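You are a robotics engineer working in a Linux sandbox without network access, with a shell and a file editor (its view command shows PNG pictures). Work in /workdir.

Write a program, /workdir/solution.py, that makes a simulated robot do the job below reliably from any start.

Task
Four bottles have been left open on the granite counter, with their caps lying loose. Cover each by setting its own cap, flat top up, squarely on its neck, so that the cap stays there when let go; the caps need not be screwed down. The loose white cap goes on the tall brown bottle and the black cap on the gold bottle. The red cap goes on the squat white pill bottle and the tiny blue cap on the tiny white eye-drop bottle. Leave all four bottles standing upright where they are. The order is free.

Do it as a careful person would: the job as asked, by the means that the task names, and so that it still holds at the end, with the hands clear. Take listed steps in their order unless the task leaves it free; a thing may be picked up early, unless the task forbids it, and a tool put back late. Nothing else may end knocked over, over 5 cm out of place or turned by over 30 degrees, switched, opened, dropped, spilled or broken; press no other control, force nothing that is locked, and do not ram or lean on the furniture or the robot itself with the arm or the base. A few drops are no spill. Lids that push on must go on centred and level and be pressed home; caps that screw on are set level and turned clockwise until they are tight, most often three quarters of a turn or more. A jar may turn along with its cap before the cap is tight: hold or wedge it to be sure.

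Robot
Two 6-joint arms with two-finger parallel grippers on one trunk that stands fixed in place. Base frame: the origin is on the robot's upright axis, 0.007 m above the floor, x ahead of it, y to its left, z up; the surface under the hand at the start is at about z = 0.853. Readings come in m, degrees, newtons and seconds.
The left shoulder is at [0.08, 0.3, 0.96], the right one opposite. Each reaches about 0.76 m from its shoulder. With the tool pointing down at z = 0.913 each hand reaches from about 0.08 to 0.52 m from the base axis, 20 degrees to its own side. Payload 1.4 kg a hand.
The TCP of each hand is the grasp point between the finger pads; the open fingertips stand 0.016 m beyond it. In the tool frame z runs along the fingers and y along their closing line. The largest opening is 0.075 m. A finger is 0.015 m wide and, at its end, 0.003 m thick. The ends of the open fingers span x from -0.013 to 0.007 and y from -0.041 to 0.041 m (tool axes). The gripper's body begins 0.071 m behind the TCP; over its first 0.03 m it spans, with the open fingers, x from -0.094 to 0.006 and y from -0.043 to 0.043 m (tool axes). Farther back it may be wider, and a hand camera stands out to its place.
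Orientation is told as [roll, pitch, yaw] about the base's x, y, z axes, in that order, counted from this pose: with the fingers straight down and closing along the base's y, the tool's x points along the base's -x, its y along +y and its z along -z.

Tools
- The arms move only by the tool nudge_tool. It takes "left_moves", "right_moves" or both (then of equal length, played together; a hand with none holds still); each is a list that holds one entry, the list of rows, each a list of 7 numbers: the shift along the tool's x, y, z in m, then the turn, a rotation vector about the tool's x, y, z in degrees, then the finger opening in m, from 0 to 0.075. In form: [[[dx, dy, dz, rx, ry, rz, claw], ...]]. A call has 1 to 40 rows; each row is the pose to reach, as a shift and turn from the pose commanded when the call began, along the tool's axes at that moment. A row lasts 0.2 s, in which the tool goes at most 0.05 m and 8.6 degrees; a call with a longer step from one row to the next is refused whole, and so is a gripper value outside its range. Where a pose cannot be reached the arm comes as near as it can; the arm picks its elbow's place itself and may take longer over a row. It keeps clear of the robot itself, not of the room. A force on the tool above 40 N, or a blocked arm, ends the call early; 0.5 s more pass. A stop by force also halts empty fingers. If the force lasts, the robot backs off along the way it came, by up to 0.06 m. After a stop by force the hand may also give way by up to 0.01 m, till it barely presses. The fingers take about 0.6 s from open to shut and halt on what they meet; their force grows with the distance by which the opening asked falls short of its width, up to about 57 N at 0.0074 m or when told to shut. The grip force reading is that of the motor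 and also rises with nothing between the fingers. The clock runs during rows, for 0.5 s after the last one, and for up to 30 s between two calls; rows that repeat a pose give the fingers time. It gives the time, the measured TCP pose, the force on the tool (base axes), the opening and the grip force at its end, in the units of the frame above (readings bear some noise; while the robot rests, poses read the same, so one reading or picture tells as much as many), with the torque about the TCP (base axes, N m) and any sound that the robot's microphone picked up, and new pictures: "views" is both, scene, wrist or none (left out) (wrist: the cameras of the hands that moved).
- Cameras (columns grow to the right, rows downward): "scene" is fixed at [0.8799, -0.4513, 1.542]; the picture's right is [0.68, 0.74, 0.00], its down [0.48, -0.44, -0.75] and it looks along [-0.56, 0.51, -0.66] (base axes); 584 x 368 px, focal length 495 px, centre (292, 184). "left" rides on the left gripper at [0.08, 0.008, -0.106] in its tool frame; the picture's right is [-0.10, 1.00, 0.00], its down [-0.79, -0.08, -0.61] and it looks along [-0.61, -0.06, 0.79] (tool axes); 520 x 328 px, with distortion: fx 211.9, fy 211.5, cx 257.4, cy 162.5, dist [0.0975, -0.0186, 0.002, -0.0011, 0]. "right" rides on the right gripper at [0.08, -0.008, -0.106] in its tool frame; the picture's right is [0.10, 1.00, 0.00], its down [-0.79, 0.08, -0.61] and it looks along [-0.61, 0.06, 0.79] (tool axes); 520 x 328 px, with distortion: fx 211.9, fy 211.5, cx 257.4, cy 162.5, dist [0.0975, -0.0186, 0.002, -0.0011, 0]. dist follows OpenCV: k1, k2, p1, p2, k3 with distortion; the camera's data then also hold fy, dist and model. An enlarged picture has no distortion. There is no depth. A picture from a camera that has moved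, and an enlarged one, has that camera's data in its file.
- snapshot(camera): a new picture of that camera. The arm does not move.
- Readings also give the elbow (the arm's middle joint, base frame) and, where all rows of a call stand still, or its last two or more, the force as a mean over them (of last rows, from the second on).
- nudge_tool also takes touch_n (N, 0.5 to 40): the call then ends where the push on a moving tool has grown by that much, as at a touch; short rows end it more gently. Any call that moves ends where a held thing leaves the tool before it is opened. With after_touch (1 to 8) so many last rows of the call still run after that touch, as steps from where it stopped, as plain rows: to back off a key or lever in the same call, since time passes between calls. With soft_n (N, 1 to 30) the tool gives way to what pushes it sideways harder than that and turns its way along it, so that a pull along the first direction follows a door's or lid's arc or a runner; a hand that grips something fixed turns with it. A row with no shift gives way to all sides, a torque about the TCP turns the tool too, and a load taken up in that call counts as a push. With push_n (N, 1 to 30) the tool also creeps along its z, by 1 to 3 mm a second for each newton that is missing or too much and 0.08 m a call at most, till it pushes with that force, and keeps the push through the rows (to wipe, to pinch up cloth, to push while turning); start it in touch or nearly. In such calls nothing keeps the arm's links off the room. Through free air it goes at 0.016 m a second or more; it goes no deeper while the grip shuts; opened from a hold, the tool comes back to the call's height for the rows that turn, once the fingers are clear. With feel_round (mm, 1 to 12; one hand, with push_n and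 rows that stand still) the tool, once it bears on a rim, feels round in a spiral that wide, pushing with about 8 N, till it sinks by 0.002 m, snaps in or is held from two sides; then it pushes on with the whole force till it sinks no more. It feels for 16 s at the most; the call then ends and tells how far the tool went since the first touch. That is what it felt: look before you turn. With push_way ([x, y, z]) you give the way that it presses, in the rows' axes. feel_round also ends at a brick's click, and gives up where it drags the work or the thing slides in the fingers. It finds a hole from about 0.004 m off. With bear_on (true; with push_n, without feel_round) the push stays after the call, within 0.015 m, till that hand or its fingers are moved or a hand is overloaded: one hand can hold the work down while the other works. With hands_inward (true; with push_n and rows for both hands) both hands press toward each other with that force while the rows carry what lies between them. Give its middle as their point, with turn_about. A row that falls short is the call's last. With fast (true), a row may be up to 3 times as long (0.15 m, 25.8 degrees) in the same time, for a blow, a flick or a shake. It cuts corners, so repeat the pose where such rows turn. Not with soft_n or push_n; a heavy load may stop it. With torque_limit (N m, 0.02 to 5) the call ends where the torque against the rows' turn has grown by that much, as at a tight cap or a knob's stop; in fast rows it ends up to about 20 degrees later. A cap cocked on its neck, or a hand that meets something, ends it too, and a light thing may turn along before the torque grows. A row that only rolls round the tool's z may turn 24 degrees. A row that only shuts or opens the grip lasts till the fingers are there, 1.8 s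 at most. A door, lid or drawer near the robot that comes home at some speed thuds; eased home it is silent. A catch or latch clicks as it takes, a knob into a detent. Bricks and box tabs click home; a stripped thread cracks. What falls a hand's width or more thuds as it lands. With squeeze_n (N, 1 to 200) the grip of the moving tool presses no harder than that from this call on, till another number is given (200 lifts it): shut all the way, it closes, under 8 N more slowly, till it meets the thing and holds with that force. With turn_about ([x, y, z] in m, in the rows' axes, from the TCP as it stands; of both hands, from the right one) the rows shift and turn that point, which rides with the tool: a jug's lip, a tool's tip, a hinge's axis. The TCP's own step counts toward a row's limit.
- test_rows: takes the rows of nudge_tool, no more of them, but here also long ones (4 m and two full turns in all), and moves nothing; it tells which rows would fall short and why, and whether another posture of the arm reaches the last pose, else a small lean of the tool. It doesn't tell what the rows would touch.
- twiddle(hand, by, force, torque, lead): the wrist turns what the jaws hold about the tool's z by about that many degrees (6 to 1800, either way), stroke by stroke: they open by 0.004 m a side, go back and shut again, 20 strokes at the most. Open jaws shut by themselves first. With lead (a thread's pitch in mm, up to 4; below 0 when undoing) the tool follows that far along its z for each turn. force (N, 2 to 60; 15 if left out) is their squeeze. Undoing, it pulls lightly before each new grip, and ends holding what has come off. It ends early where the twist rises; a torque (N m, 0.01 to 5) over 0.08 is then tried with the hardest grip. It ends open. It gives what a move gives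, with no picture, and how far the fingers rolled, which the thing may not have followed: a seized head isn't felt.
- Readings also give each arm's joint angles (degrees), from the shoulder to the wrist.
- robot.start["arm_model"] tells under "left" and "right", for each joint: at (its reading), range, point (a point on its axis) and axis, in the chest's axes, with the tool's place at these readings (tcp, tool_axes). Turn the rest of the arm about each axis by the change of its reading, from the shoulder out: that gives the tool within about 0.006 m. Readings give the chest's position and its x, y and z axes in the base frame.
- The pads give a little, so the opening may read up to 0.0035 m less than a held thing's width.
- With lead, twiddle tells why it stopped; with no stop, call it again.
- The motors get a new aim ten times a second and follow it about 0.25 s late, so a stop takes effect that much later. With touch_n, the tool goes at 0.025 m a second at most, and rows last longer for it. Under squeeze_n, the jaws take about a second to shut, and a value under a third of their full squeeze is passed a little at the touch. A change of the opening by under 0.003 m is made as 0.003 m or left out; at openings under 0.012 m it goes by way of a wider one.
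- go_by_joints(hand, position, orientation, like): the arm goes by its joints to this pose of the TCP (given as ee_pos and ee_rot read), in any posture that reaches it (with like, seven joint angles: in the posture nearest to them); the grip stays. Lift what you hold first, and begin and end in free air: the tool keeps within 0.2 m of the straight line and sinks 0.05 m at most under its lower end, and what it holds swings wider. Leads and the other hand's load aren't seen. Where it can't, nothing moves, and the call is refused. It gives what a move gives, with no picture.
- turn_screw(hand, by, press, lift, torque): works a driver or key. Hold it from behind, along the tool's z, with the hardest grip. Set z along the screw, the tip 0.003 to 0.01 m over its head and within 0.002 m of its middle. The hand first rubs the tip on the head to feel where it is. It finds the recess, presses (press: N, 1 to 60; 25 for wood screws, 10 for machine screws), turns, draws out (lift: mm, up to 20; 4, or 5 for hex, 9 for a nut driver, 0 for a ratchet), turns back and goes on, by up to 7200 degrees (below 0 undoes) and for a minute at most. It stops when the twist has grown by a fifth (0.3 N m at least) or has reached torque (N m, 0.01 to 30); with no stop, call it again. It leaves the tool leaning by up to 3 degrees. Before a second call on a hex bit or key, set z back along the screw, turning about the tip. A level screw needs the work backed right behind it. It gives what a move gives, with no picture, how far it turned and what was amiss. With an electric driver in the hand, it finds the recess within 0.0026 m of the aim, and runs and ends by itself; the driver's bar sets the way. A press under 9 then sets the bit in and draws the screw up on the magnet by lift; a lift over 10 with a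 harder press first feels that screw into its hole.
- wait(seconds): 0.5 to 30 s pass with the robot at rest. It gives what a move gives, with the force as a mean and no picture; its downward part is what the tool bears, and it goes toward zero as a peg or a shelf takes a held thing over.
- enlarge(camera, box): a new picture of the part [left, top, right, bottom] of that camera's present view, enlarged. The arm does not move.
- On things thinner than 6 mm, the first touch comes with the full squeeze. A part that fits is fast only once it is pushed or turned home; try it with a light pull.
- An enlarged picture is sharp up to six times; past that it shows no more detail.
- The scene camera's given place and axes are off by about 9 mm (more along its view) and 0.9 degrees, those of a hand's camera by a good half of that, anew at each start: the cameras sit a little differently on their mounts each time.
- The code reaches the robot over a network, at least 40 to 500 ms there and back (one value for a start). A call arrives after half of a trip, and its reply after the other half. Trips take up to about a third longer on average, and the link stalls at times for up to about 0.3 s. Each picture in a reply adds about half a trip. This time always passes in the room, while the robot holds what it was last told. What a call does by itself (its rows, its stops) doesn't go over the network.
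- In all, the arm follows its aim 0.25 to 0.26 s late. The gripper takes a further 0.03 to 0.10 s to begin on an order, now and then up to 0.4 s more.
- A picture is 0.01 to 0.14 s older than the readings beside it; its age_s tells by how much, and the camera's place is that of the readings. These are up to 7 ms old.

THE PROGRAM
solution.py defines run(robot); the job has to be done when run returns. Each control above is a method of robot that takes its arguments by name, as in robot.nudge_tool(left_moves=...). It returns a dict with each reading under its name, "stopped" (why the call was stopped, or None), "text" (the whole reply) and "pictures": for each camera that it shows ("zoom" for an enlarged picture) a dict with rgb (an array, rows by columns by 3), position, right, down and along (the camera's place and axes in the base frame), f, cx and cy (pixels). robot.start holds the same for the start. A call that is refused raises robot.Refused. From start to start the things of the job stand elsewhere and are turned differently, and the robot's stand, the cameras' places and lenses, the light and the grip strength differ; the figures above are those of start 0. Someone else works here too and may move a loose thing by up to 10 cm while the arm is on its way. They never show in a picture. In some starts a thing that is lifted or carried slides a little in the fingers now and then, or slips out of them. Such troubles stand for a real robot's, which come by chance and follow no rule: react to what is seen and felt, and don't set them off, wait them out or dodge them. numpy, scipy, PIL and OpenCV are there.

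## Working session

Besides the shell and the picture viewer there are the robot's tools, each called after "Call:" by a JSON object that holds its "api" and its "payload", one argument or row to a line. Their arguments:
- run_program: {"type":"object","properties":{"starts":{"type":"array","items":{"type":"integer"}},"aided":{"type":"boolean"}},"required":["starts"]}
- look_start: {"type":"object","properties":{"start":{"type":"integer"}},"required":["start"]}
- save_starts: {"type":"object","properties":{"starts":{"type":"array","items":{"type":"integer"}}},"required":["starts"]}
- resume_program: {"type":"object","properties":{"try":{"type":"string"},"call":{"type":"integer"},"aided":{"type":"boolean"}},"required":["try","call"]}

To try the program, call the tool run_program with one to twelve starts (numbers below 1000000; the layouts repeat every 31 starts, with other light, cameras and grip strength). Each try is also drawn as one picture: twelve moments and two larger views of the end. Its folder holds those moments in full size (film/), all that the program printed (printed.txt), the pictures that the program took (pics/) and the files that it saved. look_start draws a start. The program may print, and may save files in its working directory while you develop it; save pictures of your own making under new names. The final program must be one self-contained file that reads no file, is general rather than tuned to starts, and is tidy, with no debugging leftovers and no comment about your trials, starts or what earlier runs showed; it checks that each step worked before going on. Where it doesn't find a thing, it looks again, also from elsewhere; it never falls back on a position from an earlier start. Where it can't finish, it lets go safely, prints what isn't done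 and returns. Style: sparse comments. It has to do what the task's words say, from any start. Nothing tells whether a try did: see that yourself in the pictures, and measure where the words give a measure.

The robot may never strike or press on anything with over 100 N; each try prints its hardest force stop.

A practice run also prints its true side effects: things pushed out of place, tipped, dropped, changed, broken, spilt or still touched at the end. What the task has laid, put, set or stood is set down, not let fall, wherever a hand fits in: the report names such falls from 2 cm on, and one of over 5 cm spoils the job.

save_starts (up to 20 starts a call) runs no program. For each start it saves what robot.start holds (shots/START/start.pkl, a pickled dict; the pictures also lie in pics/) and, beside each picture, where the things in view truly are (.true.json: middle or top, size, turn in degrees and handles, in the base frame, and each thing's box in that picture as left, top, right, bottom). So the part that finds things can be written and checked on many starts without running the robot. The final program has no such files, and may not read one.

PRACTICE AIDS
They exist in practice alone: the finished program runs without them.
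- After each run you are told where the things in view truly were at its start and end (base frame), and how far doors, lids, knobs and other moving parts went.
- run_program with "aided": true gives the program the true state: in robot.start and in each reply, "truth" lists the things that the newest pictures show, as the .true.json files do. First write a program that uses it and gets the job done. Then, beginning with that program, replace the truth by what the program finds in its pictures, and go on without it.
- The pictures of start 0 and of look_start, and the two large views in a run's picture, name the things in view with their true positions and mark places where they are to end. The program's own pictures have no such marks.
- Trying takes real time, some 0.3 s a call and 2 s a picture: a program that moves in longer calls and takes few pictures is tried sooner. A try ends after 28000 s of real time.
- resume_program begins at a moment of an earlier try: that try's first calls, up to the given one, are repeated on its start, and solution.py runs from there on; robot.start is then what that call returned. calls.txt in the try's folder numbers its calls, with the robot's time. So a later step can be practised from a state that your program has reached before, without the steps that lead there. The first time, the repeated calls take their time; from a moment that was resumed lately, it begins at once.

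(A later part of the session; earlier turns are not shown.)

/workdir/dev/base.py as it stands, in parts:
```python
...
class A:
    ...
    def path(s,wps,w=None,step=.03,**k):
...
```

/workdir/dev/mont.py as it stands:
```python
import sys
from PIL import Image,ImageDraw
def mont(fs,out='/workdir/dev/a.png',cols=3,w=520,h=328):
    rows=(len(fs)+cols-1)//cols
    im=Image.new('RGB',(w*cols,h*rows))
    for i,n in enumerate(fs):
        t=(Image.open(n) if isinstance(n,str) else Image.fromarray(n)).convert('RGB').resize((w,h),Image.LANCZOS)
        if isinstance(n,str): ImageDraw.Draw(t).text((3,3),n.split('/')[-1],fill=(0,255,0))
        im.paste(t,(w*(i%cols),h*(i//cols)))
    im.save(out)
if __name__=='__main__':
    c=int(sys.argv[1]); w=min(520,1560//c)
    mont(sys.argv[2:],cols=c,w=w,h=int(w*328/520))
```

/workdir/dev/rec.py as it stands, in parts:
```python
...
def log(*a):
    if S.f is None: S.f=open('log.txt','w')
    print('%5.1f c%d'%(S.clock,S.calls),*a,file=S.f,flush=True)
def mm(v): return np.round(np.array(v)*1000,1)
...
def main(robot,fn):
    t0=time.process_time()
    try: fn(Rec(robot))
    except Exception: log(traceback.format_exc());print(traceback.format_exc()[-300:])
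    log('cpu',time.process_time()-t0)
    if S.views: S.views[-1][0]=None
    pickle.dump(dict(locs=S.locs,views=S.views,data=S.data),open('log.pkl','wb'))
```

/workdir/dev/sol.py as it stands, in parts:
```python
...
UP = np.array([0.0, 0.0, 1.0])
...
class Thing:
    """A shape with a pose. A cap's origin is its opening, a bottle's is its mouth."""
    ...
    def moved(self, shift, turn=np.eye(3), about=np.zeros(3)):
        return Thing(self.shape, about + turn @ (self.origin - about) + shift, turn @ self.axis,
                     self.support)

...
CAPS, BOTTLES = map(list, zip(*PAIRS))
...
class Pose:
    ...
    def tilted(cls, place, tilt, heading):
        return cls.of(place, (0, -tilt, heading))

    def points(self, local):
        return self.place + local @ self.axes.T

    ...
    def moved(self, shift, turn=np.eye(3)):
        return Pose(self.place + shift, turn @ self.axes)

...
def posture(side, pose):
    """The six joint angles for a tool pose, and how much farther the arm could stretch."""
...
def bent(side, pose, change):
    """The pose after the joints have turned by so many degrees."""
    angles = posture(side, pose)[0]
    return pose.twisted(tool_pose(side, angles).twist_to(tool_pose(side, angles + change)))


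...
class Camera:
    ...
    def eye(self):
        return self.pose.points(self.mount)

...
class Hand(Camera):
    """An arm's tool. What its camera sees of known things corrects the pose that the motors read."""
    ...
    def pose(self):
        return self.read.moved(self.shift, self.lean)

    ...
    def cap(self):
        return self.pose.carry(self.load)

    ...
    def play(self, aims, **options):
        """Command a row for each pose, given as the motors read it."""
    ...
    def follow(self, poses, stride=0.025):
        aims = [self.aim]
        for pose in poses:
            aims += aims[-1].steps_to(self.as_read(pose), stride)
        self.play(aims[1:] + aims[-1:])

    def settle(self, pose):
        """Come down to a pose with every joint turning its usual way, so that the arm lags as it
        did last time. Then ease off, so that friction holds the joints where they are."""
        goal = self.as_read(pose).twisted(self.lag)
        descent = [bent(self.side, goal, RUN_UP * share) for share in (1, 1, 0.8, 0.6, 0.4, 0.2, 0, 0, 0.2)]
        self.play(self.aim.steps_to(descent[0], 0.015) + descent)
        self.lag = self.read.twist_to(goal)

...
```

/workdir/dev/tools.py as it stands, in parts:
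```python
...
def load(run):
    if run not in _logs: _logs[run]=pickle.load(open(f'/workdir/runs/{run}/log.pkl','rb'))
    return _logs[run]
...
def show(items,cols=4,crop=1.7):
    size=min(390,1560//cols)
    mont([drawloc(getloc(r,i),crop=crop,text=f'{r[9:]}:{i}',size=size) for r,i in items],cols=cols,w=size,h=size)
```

```bash
cd /workdir && cat > solution.py <<'EOF'
import sys; sys.path.insert(0,'/workdir/dev')
from rec import *
def body(robot):
    for name,side,G in (('left',1,Pose.tilted((.57,.3,1.0),38,0)),):
        h=Hand(robot,name,side);h.load=Thing(CAPS[0],(.007,0,.018))
        h.follow([h.pose.moved((-.02,0,.11)),Pose.tilted((.36,.3*side,1.08),40,0),G.moved(.02*UP)])
        goal=G.points(h.load.origin)
        def sh(d): return bent(side,h.aim,np.degrees(d/.51)*np.eye(6)[1])
        def q(P): return posture(side,P)[0]
        st={}
        def trim():
            st['jl']=q(h.aim)-q(h.read);h.trim(goal)
        def neutral(d):
            h.play([bent(side,h.read,st['jl']+np.degrees(d/.51)*np.eye(6)[1])])
        no=lambda:0
        modes=dict(
          tinyca=(no,lambda:[h.play([h.aim.moved(-.0003*UP)]) for _ in range(27)]),
          tinysh=(no,lambda:[h.play([sh(.0002)]) for _ in range(40)]),
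          fastsh=(no,lambda:h.play([sh(.013)])),
          trimfast=(trim,lambda:h.play([sh(.013)])),
          trimneut=(trim,lambda:neutral(.013)),
          trimneut2=(lambda:(trim(),neutral(.004)),lambda:h.play([sh(.009)])))
        R={k:[] for k in modes}
        for i in range(10):
            for k,(pre,f) in modes.items():
                if 'tiny' in k and i>4: continue
                h.settle(G);pre();p=h.cap.origin;f();R[k].append(mm(h.cap.origin-p))
        for k,v in R.items(): print(k,np.mean(v,0),np.std(v,0));log(k,*v)
def run(robot): main(robot,body)
EOF
```

```text
(no output)
```

Call:
{"api": "run_program", "payload": {
  "starts": [9],
  "aided": true
}}

```text
start 9: the program ran to its end; ended at 892 s after 668 calls; force stops 0; side effects: none; picture: runs/014_start9/film.png
truly, at the start (base frame, m): eye drops cap middle [0.492, 0.26, 0.858], turned 3.0 degrees; eye drops middle [0.526, 0.159, 0.879], turned -148.0 degrees; pain relief cap middle [0.5, 0.1, 0.858], turned 3.0 degrees; pain relief middle [0.646, 0.111, 0.887], turned 135.0 degrees; fish oil cap middle [0.498, -0.06, 0.858], turned 3.0 degrees; fish oil middle [0.647, 0.028, 0.902], turned 52.0 degrees; peroxide cap middle [0.528, -0.239, 0.858], turned 3.0 degrees; peroxide middle [0.666, -0.091, 0.925], turned -21.0 degrees; toothbrush middle [0.723, 0.242, 0.86], turned 91.0 degrees; night guard middle [0.722, 0.383, 0.855], turned 23.0 degrees; third oak chest top drawer middle [0.72, -0.334, 0.742], slid to 0.0 (shut 0.0, open 0.42); first oak chest top drawer middle [0.678, 0.475, 0.742], slid to 0.0 (shut 0.0, open 0.42); gold ring middle [0.74, 0.113, 0.853], turned 3.0 degrees; electric toothbrush middle [0.728, 0.533, 0.953], turned -87.0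 degrees; second oak cupboard drawer middle [0.698, 0.07, 0.727], slid to 0.0 (shut 0.0, open 0.42); yellow sponge middle [0.81, 0.292, 0.866]
truly, at the end (base frame, m): eye drops cap middle [0.492, 0.26, 0.858], turned 3.0 degrees; eye drops middle [0.526, 0.159, 0.879], turned -148.0 degrees; pain relief cap middle [0.5, 0.1, 0.858], turned 3.0 degrees; pain relief middle [0.646, 0.111, 0.887], turned 135.0 degrees; fish oil cap middle [0.498, -0.06, 0.858], turned 3.0 degrees; fish oil middle [0.647, 0.028, 0.902], turned 52.0 degrees; peroxide cap middle [0.528, -0.239, 0.858], turned 3.0 degrees; peroxide middle [0.666, -0.091, 0.925], turned -21.0 degrees; toothbrush middle [0.723, 0.242, 0.86], turned 91.0 degrees; night guard middle [0.722, 0.383, 0.855], turned 23.0 degrees; yellow sponge middle [0.81, 0.292, 0.866]; gold ring middle [0.74, 0.113, 0.853], turned 3.0 degrees; electric toothbrush middle [0.728, 0.533, 0.953], turned -87.0 degrees; soaking cup middle [0.802, 0.457, 0.888], turned 3.0 degrees; silver bangle middle [0.816, 0.177, 0.855], turned 3.0 degrees; first oak chest top drawer middle [0.678, 0.475, 0.742], slid to 0.0 (shut 0.0, open 0.42)
truly, parts that move: third oak chest top drawer slides from 0 (shut) to 420 (open) mm: 0 at the start, 0 to 0 on the way, 0 at the end; first oak chest top drawer slides from 0 (shut) to 420 (open) mm: 0 at the start, 0 to 0 on the way, 0 at the end; second oak cupboard drawer slides from 0 (shut) to 420 (open) mm: 0 at the start, 0 to 0 on the way, 0 at the end
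tinyca [-0.1 -0.3 -7.1] [0.5 0.2 1.5]
tinysh [ 1.   0.2 -2.9] [0.8 0.3 0.9]
fastsh [ 0.6  0.3 -7.5] [0.6 0.7 1.2]
trimfast [ 0.5  0.  -7.4] [0.9 0.4 2.2]
trimneut [ 0.6 -0.  -6.7] [0.5 0.6 0.8]
trimneut2 [ 0.5  0.  -6. ] [0.6 0.5 1.6]
```

```bash
cd /workdir && grep -l "feel_round\|push_n" runs/*/solution.py; ls runs | tr '\n' ' '; echo; cat runs/010_start1/solution.py; tail -42 runs/010_start1/log.txt | cut -c1-190
```

```text
003_start0 004_start0 005_start0 006_start36 006_start5 007_start1 007_start10 007_start14 007_start16 007_start19 007_start21 007_start27 007_start3 007_start35 007_start38 007_start6 007_start8 008_start0 008_start5 009_start5 010_start0 010_start1 010_start19 010_start3 010_start8 010_start9 011_start0 012_start9 013_start9 014_start9 
import sys; sys.path.insert(0,'/workdir/dev')
from rec import *
def body(robot):
    job=Job(robot);job.prepare();C=job.counter
    for cap,bot in PAIRS[::-1]:
        cost,hand,tilt=sol.plan_transfer(C,job.hands,C.things[cap],C.things[bot])
        job.pick(hand,cap,tilt);job.approach(hand,bot);b=C.things[bot]
        cams=[hand,job.other(hand),job.scene];ok=False
        for attempt in range(3):
            for i in range(6):
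                c=job.gauge(hand,b,cams);d=c.origin-b.origin
                if i==5 or i>2 and length(d[:2])<.0005 and d[2]<.0065 and d[2]>.001: break
                hand.settle(hover_pose(hand.load,b,.004,hand.pose.axes))
            hand.dip(d[2]+.003)
            c=job.gauge(hand,b,cams)
            if (c.origin-b.origin)[2]<-.001:
                hand.dip(.009+(c.origin-b.origin)[2])
                c=job.gauge(hand,b,cams);ok=True;break
            hand.settle(hand.pose.moved(.006*UP))
        print(cap.name,ok,attempt,end='; ')
        if not ok: return
        hand.grip(hand.width+.016);hand.load=None
        hand.follow([within_reach(hand,hand.pose.moved(.04*UP))],.008)
        C.things[cap]=Thing(cap,b.origin-SEAT_DEPTH*UP)
        job.travel(job.other(hand),parked(job.other(hand)));job.park()
def run(robot): main(robot,body)
 82.8 c87 GAUGE [-0.1 -2.7  0.1] [3.7 0.3] | [ 2.5 -3.8 -1.2] [ 2.4  1.4 -1.9] true [ 1. -3.  0.] 3 0
 84.9 c88 dip 3.1 moved [ 0.9 -0.2 -0.7] dq [ -3  39 -58  11  12  15]
 84.9 c89   L69 left eye-drop bottle r9 d142 [-4.5  2.1  2.9] [0.1 0. ] s0.77 
 84.9 c89   L70 left blue cap r5 d139 [ 2.6 -1.3 -0.9] [2.6 0.9] s0.94 
 84.9 c89      reg True [-13.4  -9.6  -9.2] [ 1.2 -3.8  5.6]
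 84.9 c90   L71 right eye-drop bottle r12 d394 [-1.3 -1.7  0.9] [-0.1  0.3] s0.78 
 84.9 c90   L72 right blue cap r5 d390 [-1.1  3.8  0.1] [ 2.2 -0.9] s0.90 
 84.9 c90      reg True [ -8.8  13.4 -12.1] [-1.6 -0.9 -0.8]
 84.9 c91   L73 scene eye-drop bottle r5 d832 [1.6 6.2 8.1] [0.7 0.8] s0.78 
 84.9 c91   L74 scene blue cap r5 d824 [-0.8 -0.5  0.9] [9.5 5.5] s0.00 MISS
 84.9 c91 GAUGE [ 0.8 -3.1 -0.1] [3.1 0.4] | [ 3.5 -4.2 -1.5] [ 2.4 -0.4 -1.4] true [ 1. -4.  0.] 3 0
 86.8 c92 TEXT left hand out of reach, approached as far as the arm can: row 1 (row 1: the arm can't take that pose from this posture; short by 0.008 m and 0.0 degrees)
 86.8 c92 settle left [567.   74.2 943.4] [ -1.8 -31.8 -15.3] lee -0.5 err [-1.1 -0.1 -1.2] jl [ -23  328 -628  374   34  -32] w18.9
 86.8 c93   L75 left eye-drop bottle r9 d143 [-3.6  0.9  0.7] [-0.7  0.4] s0.77 
 86.8 c93   L76 left blue cap r5 d139 [ 2.2 -0.6  0.6] [3.4 1.4] s0.88 
 86.8 c93      reg True [-11.9  -9.8  -8.7] [ 1.2 -3.8  5.6]
 86.8 c94   L77 right eye-drop bottle r12 d394 [ 0.3  1.  -0.5] [-0.5 -0.3] s0.76 
 86.8 c94   L78 right blue cap r5 d392 [-0.2  3.  -0.2] [ 2.4 -1.1] s0.93 
 86.8 c94      reg True [ -9.8  14.2 -11.9] [-1.7 -0.8 -1.1]
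 86.8 c95   L79 scene eye-drop bottle r5 d832 [1.5 5.9 7.6] [0.8 1.3] s0.82 
 86.8 c95   L80 scene blue cap r5 d821 [-3.2  2.8 -1.7] [5.2 2.2] s0.00 MISS
 86.8 c95 GAUGE [ 0.4 -3.2  6.3] [3.9 0.9] | [ 2.  -3.8  5.4] [ 1.7 -0.8  5.2] true [ 1. -3.  6.] 3 0
 90.9 c96 settle left [565.6  76.7 940.1] [  0.6 -35.5 -16.6] lee 6.3 err [-1.1  2.   0.6] jl [ -41  344 -633  358   50  -51] w18.9
 90.9 c97   L81 left eye-drop bottle r10 d144 [  4.8 -12.5  -2.3] [-0.   0.2] s0.73 
 90.9 c97   L82 left blue cap r5 d150 [ 0.1  2.3 -2. ] [ 2.  -0.6] s0.15 MISS
 90.9 c97      reg False [-11.9  -9.8  -8.7] [ 1.2 -3.8  5.6]
 90.9 c98   L83 right eye-drop bottle r11 d394 [-0.2  0.  -0.1] [-0.2 -0.1] s0.85 
 90.9 c98   L84 right blue cap r5 d394 [-4.5  4.9  5.3] [-0.5  1.2] s0.20 MISS
 90.9 c98      reg True [-10.   14.4 -11.8] [-1.7 -0.8 -1.2]
 90.9 c99   L85 scene eye-drop bottle r5 d832 [1.2 4.4 5.6] [0.7 1. ] s0.61 
 90.9 c99   L86 scene blue cap r5 d821 [-5.3  6.1 -3.9] [1.2 1.4] s0.11 MISS
 90.9 c99 GAUGE none true [-5. 16.  8.] 1 0
 90.9 c99 Traceback (most recent call last):
  File "/workdir/dev/rec.py", line 74, in main
    try: fn(Rec(robot))
         ~~^^^^^^^^^^^^
  File "solution.py", line 11, in body
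    c=job.gauge(hand,b,cams);d=c.origin-b.origin
                               ^^^^^^^^
AttributeError: 'NoneType' object has no attribute 'origin'

 90.9 c99 cpu 16.549491976
```

```bash
cd /workdir && tail -32 runs/010_start19/log.txt | cut -c1-190
```

```text
 35.9 c43   L21 left eye-drop bottle r34 d427 [-8.1 -0.2  0.9] [ 0.6 -0.1] s0.89 
 35.9 c43      reg True [-6.4  4.3  2.9] [ 2.3 -2.4 -0.8]
 39.1 c44 follow left [1055, 952] [499.7 216.7 952.9] [ -0.  -62.  -10.7] err [-3.2  0.7 -3.9] w42.0
 39.1 c45   L22 left blue cap r35 d151 [5.5 0.3 0.3] [-0.8  0.2] s0.97 
 39.1 c45      reg True [-10.8   3.4   2.5] [ 2.3 -2.2 -0.4]
 41.3 c46 follow left [948, 902] [519.3 213.  902.9] [ -0.  -62.  -10.7] err [-4.  -2.2 -3.3] w42.0
 41.3 c47   L23 left blue cap r21 d140 [ 0.4  0.  -0. ] [ 0.7 -0.2] s0.92 
 41.3 c47      reg True [-11.2   3.4   2.5] [ 2.3 -2.3 -0.3]
 44.5 c48 settle left [519.3 213.  890.9] [ -0.  -62.  -10.7] lee 32.1 err [0.7 0.5 4.7] jl [-21  60  -5   8  46 -24] w42.0
 44.5 c49   L24 left blue cap r17 d135 [-0.9 -2.1 -0.8] [ 1.9 -0.3] s0.87 
 44.5 c49      reg True [-10.6   5.4   3.1] [ 2.1 -2.4 -0.8]
 47.6 c50 settle left [519.3 213.  874.9] [ -0.  -62.  -10.7] lee 30.9 err [ 1.4 -0.8 -0.7] jl [-10  25  10  41  36 -44] w42.0
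 47.6 c51   L25 left blue cap r17 d138 [17.5 -3.4  2.2] [-1.5  0.3] s0.81 
 47.6 c51      reg True [-15.6   6.1   1.9] [ 2.1 -2.6 -0.9]
 51.0 c52 settle left [519.3 213.  872.9] [ -0.  -62.  -10.7] lee 32.4 err [1.8 0.2 2.8] jl [-17  42  70 -33  36 -26] w42.0
 54.7 c54 follow left [] [519.3 213.  912.9] [ -0.  -62.  -10.7] err [-0.8  0.7 -7.5] w18.9
 54.7 c54 load before [11.8 -0.  14.6] [0.7 0. ]
 54.7 c55   L26 left blue cap r8 d138 [-3.5  0.7 -0.9] [ 0. -0.] s0.88 
 54.7 c55 load after [14.2  0.1 12. ] [ 0. -0.]
 58.1 c56 follow left [930, 974] [709.4 115.9 974.2] [  3.3 -67.1 -32.8] err [2.1 3.3 8.7] w18.9
 58.1 c56 Traceback (most recent call last):
  File "/workdir/dev/rec.py", line 74, in main
    try: fn(Rec(robot))
         ~~^^^^^^^^^^^^
  File "solution.py", line 7, in body
    job.pick(hand,cap,tilt);job.approach(hand,bot);b=C.things[bot]
                            ~~~~~~~~~~~~^^^^^^^^^^
  File "/workdir/dev/sol.py", line 1102, in approach
    raise Trouble(f"the {shape.name} is not where it was")
sol.Trouble: the eye-drop bottle is not where it was

 58.1 c56 cpu 11.158965355
```

```bash
cd /workdir && grep -v " L[0-9]* \(right\|scene\)" runs/010_start1/log.txt | sed -n '/PLAN/,$p' | head -75 | cut -c1-170; cd dev; python -c "
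from tools import *
show([('010_start1',i) for i in (75,77,79,81,83,85)],cols=3,crop=0)"
```

```text
 16.2 c40 PLAN blue cap 0.5 left 38
 32.8 c42 follow left [1123, 1056] [ 404.9  222.5 1056.7] [  0.  -38.  -12.7] err [-4.8  1.7 -2.4] w41.9
 32.8 c43   L21 left blue cap r49 d297 [-6.8  9.2  1.1] [ 0.1 -0.5] s0.94 
 32.8 c43      reg True [-14.9   5.7   4.2] [ 2.7 -2.8 -1.9]
 32.8 c44   L22 left eye-drop bottle r28 d360 [-4.9  0.8  1.5] [ 1.1 -0.4] s0.82 
 32.8 c44      reg True [-16.3   4.8   2. ] [ 2.5 -3.5 -1.1]
 32.8 c45   L23 left pill bottle r25 d418 [-5.2  2.   1.5] [ 1.1 -0.8] s0.88 
 32.8 c45      reg True [-16.2   6.1   0.1] [ 2.2 -3.8 -1.4]
 32.8 c46   L24 left red cap r23 d320 [ 2.9 -3.4 -2.4] [-0.   0.3] s0.95 
 32.8 c46      reg True [-16.4   6.6   0.5] [ 2.2 -3.8 -1.5]
 36.2 c47 follow left [1049, 956] [492.7 202.8 956.7] [  0.  -38.  -12.7] err [-3.4 -0.2 -0.2] w41.9
 36.2 c48   L25 left blue cap r26 d182 [-0.3  0.2  2.7] [-1.   0.1] s0.95 
 36.2 c48      reg True [-16.3   6.6  -1.6] [ 2.1 -3.7 -1.6]
 38.2 c49 follow left [954, 906] [512.2 198.4 906.7] [  0.  -38.  -12.7] err [ 0.7 -0.6  3.2] w41.9
 38.2 c50   L26 left blue cap r20 d146 [-0.5 -0.3  0.5] [-0.4 -0.1] s0.93 
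 38.2 c50      reg True [-16.   7.  -2.] [ 2.  -3.7 -1.7]
 41.3 c51 settle left [512.2 198.4 894.7] [  0.  -38.  -12.7] lee 41.3 err [1.2 0.9 6.6] jl [-29  72  18 -18  57 -49] w41.9
 41.3 c52   L27 left blue cap r17 d144 [-0.4 -0.5  0.2] [ 0.1 -0.1] s0.94 
 41.3 c52      reg True [-15.7   7.6  -2.2] [ 1.9 -3.7 -1.7]
 44.3 c53 settle left [512.2 198.4 878.7] [  0.  -38.  -12.7] lee 43.4 err [ 0.1 -1.  -0.3] jl [ -6  79  -3   8  19 -42] w41.9
 44.3 c54   L28 left blue cap r17 d139 [-0.4  0.1 -0. ] [ 0.3 -0.1] s0.87 
 44.3 c54      reg True [-15.5   7.6  -2.1] [ 1.9 -3.7 -1.7]
 47.6 c55 settle left [512.2 198.4 876.7] [  0.  -38.  -12.7] lee 43.7 err [-0.1  0.2 -0.8] jl [-24  73 -12  19  65 -33] w41.9
 51.4 c57 follow left [] [512.2 198.4 916.7] [  0.  -38.  -12.7] err [ -1.9   1.1 -10.1] w19.0
 51.4 c57 load before [ 5.3 -0.  16.8] [ 0.6 -0.1]
 51.4 c58   L29 left blue cap r8 d139 [-0.2  0.2  0.5] [1.4 0.1] s0.88 
 51.4 c58 load after [ 5.2  0.1 16.2] [1.4 0.1]
 54.3 c59 follow left [956, 971] [566.5  77.3 971.9] [  0.5 -38.4 -24. ] err [-0.5  2.6  4. ] w19.0
 54.3 c60   L30 left eye-drop bottle r28 d151 [-1.4  6.2  4.1] [-0.3 -0.4] s0.77 
 54.3 c60      reg True [-15.1   2.4  -5.1] [ 1.4 -3.4 -1.7]
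 58.1 c61 follow right [1105, 1068] [ 439.3 -148.5 1068. ] [  0.  -50.   59.3] err [-2.9 -2.9 -0.2] w74.7
 58.1 c62      reg True [-11.8  12.5 -12.1] [-1.5 -1.  -1.3]
 58.1 c63      reg True [-13.2  10.8 -10.6] [-1.5 -0.8 -1.5]
 61.6 c64 settle left [566.5  77.3 945.9] [  0.5 -38.4 -24. ] lee 8.6 err [-0.4  0.4 -1. ] jl [-16  36  20  -6  26   1] w19.0
 61.6 c65   L33 left eye-drop bottle r13 d143 [-0.2 -3.7 -0.7] [ 0.3 -0.1] s0.72 
 61.6 c65   L34 left blue cap r5 d141 [ 1.2  3.1 -2.1] [ 0.8 -0.1] s0.79 
 61.6 c65      reg True [-14.    5.6  -5.1] [ 1.2 -3.5 -1.2]
 61.6 c66      reg True [-12.4  12.  -10.4] [-1.7 -0.8 -1.5]
 61.6 c67 GAUGE [-1.2  4.6 11.7] [-0.7  0.5] | [ 0.7  3.6 10.9] [-0.5  5.7 11.2] true [-1.  5. 12.] 1 0
 66.1 c68 settle left [568.5  76.3 937.3] [  0.3 -37.4 -23. ] lee 7.4 err [-0.9  1.1  1.2] jl [-18  80 -32   1  23 -38] w18.9
 66.1 c69   L39 left eye-drop bottle r11 d140 [ 0.9 -0.2 -0.7] [0.1 0.3] s0.68 
 66.1 c69   L40 left blue cap r5 d138 [ 3.4 -1.9 -2.4] [-3.8  0.9] s0.89 
 66.1 c69      reg True [-14.3   5.5  -4.8] [ 1.2 -3.5 -1.2]
 66.1 c70      reg True [-11.9  12.7 -10.9] [-1.6 -0.8 -1.5]
 66.1 c71 GAUGE [-0.2  0.7  4. ] [-2.4 -0.3] | [ 2.6 -0.8  2.8] [1.6 3.7 2.6] true [0. 1. 4.] 2 0
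 70.3 c72 settle left [568.3  76.7 938.9] [ -0.8 -35.2 -22.6] lee 4.3 err [ 2.3 -0.9 -1.6] jl [-26  72 -74  97  48 -43] w18.9
 70.3 c73   L45 left eye-drop bottle r10 d137 [-0.4  6.2  2.6] [0.2 0.2] s0.73 
 70.3 c73   L46 left blue cap r5 d135 [ 3.  -7.5 -3.9] [ 0.3 -0.5] s0.69 
 70.3 c73      reg True [-15.3   0.5  -6.1] [ 1.4 -3.5  2.1]
 70.3 c74      reg True [-11.7  13.  -11.3] [-1.6 -0.8 -1.4]
 70.3 c75 GAUGE [ 3.  -7.2 -0.2] [ 0.1 -0.7] | [ 5.5 -8.6 -1.4] [ 4.2 -5.3 -1.1] true [ 3. -7.  0.] 1 0
 74.5 c76 settle left [566.7  78.2 940.3] [ -1.7 -36.  -18.8] lee 5.9 err [-2.4  0.5 -0.2] jl [-16  72 -54  22  24 -20] w18.9
 74.5 c77   L51 left eye-drop bottle r10 d144 [-0.8 -1.6  0.2] [ 0.2 -0. ] s0.80 
 74.5 c77   L52 left blue cap r5 d141 [ 2.3  1.6 -0.3] [-1.5  2.6] s0.82 
 74.5 c77      reg True [-14.7   1.9  -6.3] [ 1.6 -3.6  3.3]
 74.5 c78      reg True [-11.4  13.5 -11.5] [-1.6 -0.8 -1.4]
 74.5 c79 GAUGE [-2.6  3.3  4.7] [-1.2  2.2] | [-0.3  2.2  3.5] [-0.8  6.3  3.4] true [-2.  4.  5.] 2 0
 78.5 c80 TRUTH moved eye drops [1. 0. 0.] 2
 78.5 c80 settle left [567.8  76.  939.3] [  0.6 -33.7 -18.7] lee 2.0 err [ 2.6 -2.  -1.5] jl [ -13  102 -174  178   46  -41] w18.9
 78.5 c81   L57 left eye-drop bottle r10 d137 [-0.5  6.   2.7] [ 1.4 -0.7] s0.73 
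 78.5 c81   L58 left blue cap r5 d136 [ 2.7 -7.  -3.8] [-0.5 -2.3] s0.73 
 78.5 c81      reg True [-15.4  -3.3  -7.7] [ 1.4 -3.8  6.2]
 78.5 c82      reg True [ -9.9  13.2 -11.8] [-1.7 -0.9 -0.9]
 78.5 c83 GAUGE [ 3.  -8.  -0.1] [-2.9 -1. ] | [ 5.6 -9.1 -1.1] [ 3.1 -7.7 -0.4] true [ 3. -9.  0.] 0 1
 82.8 c84 settle left [567.8  77.2 940.7] [ -1.8 -32.1 -14.9] lee -0.5 err [-3.7  3.5 -1.1] jl [ -29  419 -802  437   37  -36] w18.9
 82.8 c85   L63 left eye-drop bottle r10 d146 [-5.3  7.5  4.3] [-0.  -0.3] s0.78 
 82.8 c85   L64 left blue cap r5 d132 [ 6.4 -7.3 -4.1] [2.9 0.7] s0.75 
 82.8 c85      reg True [-14.6  -8.8  -8.7] [ 1.2 -3.8  5.6]
 82.8 c86      reg True [ -9.2  13.3 -11.9] [-1.7 -0.9 -0.9]
 82.8 c87 GAUGE [-0.1 -2.7  0.1] [3.7 0.3] | [ 2.5 -3.8 -1.2] [ 2.4  1.4 -1.9] true [ 1. -3.  0.] 3 0
 84.9 c88 dip 3.1 moved [ 0.9 -0.2 -0.7] dq [ -3  39 -58  11  12  15]
 84.9 c89   L69 left eye-drop bottle r9 d142 [-4.5  2.1  2.9] [0.1 0. ] s0.77 
 84.9 c89   L70 left blue cap r5 d139 [ 2.6 -1.3 -0.9] [2.6 0.9] s0.94 
 84.9 c89      reg True [-13.4  -9.6  -9.2] [ 1.2 -3.8  5.6]
 84.9 c90      reg True [ -8.8  13.4 -12.1] [-1.6 -0.9 -0.8]
```

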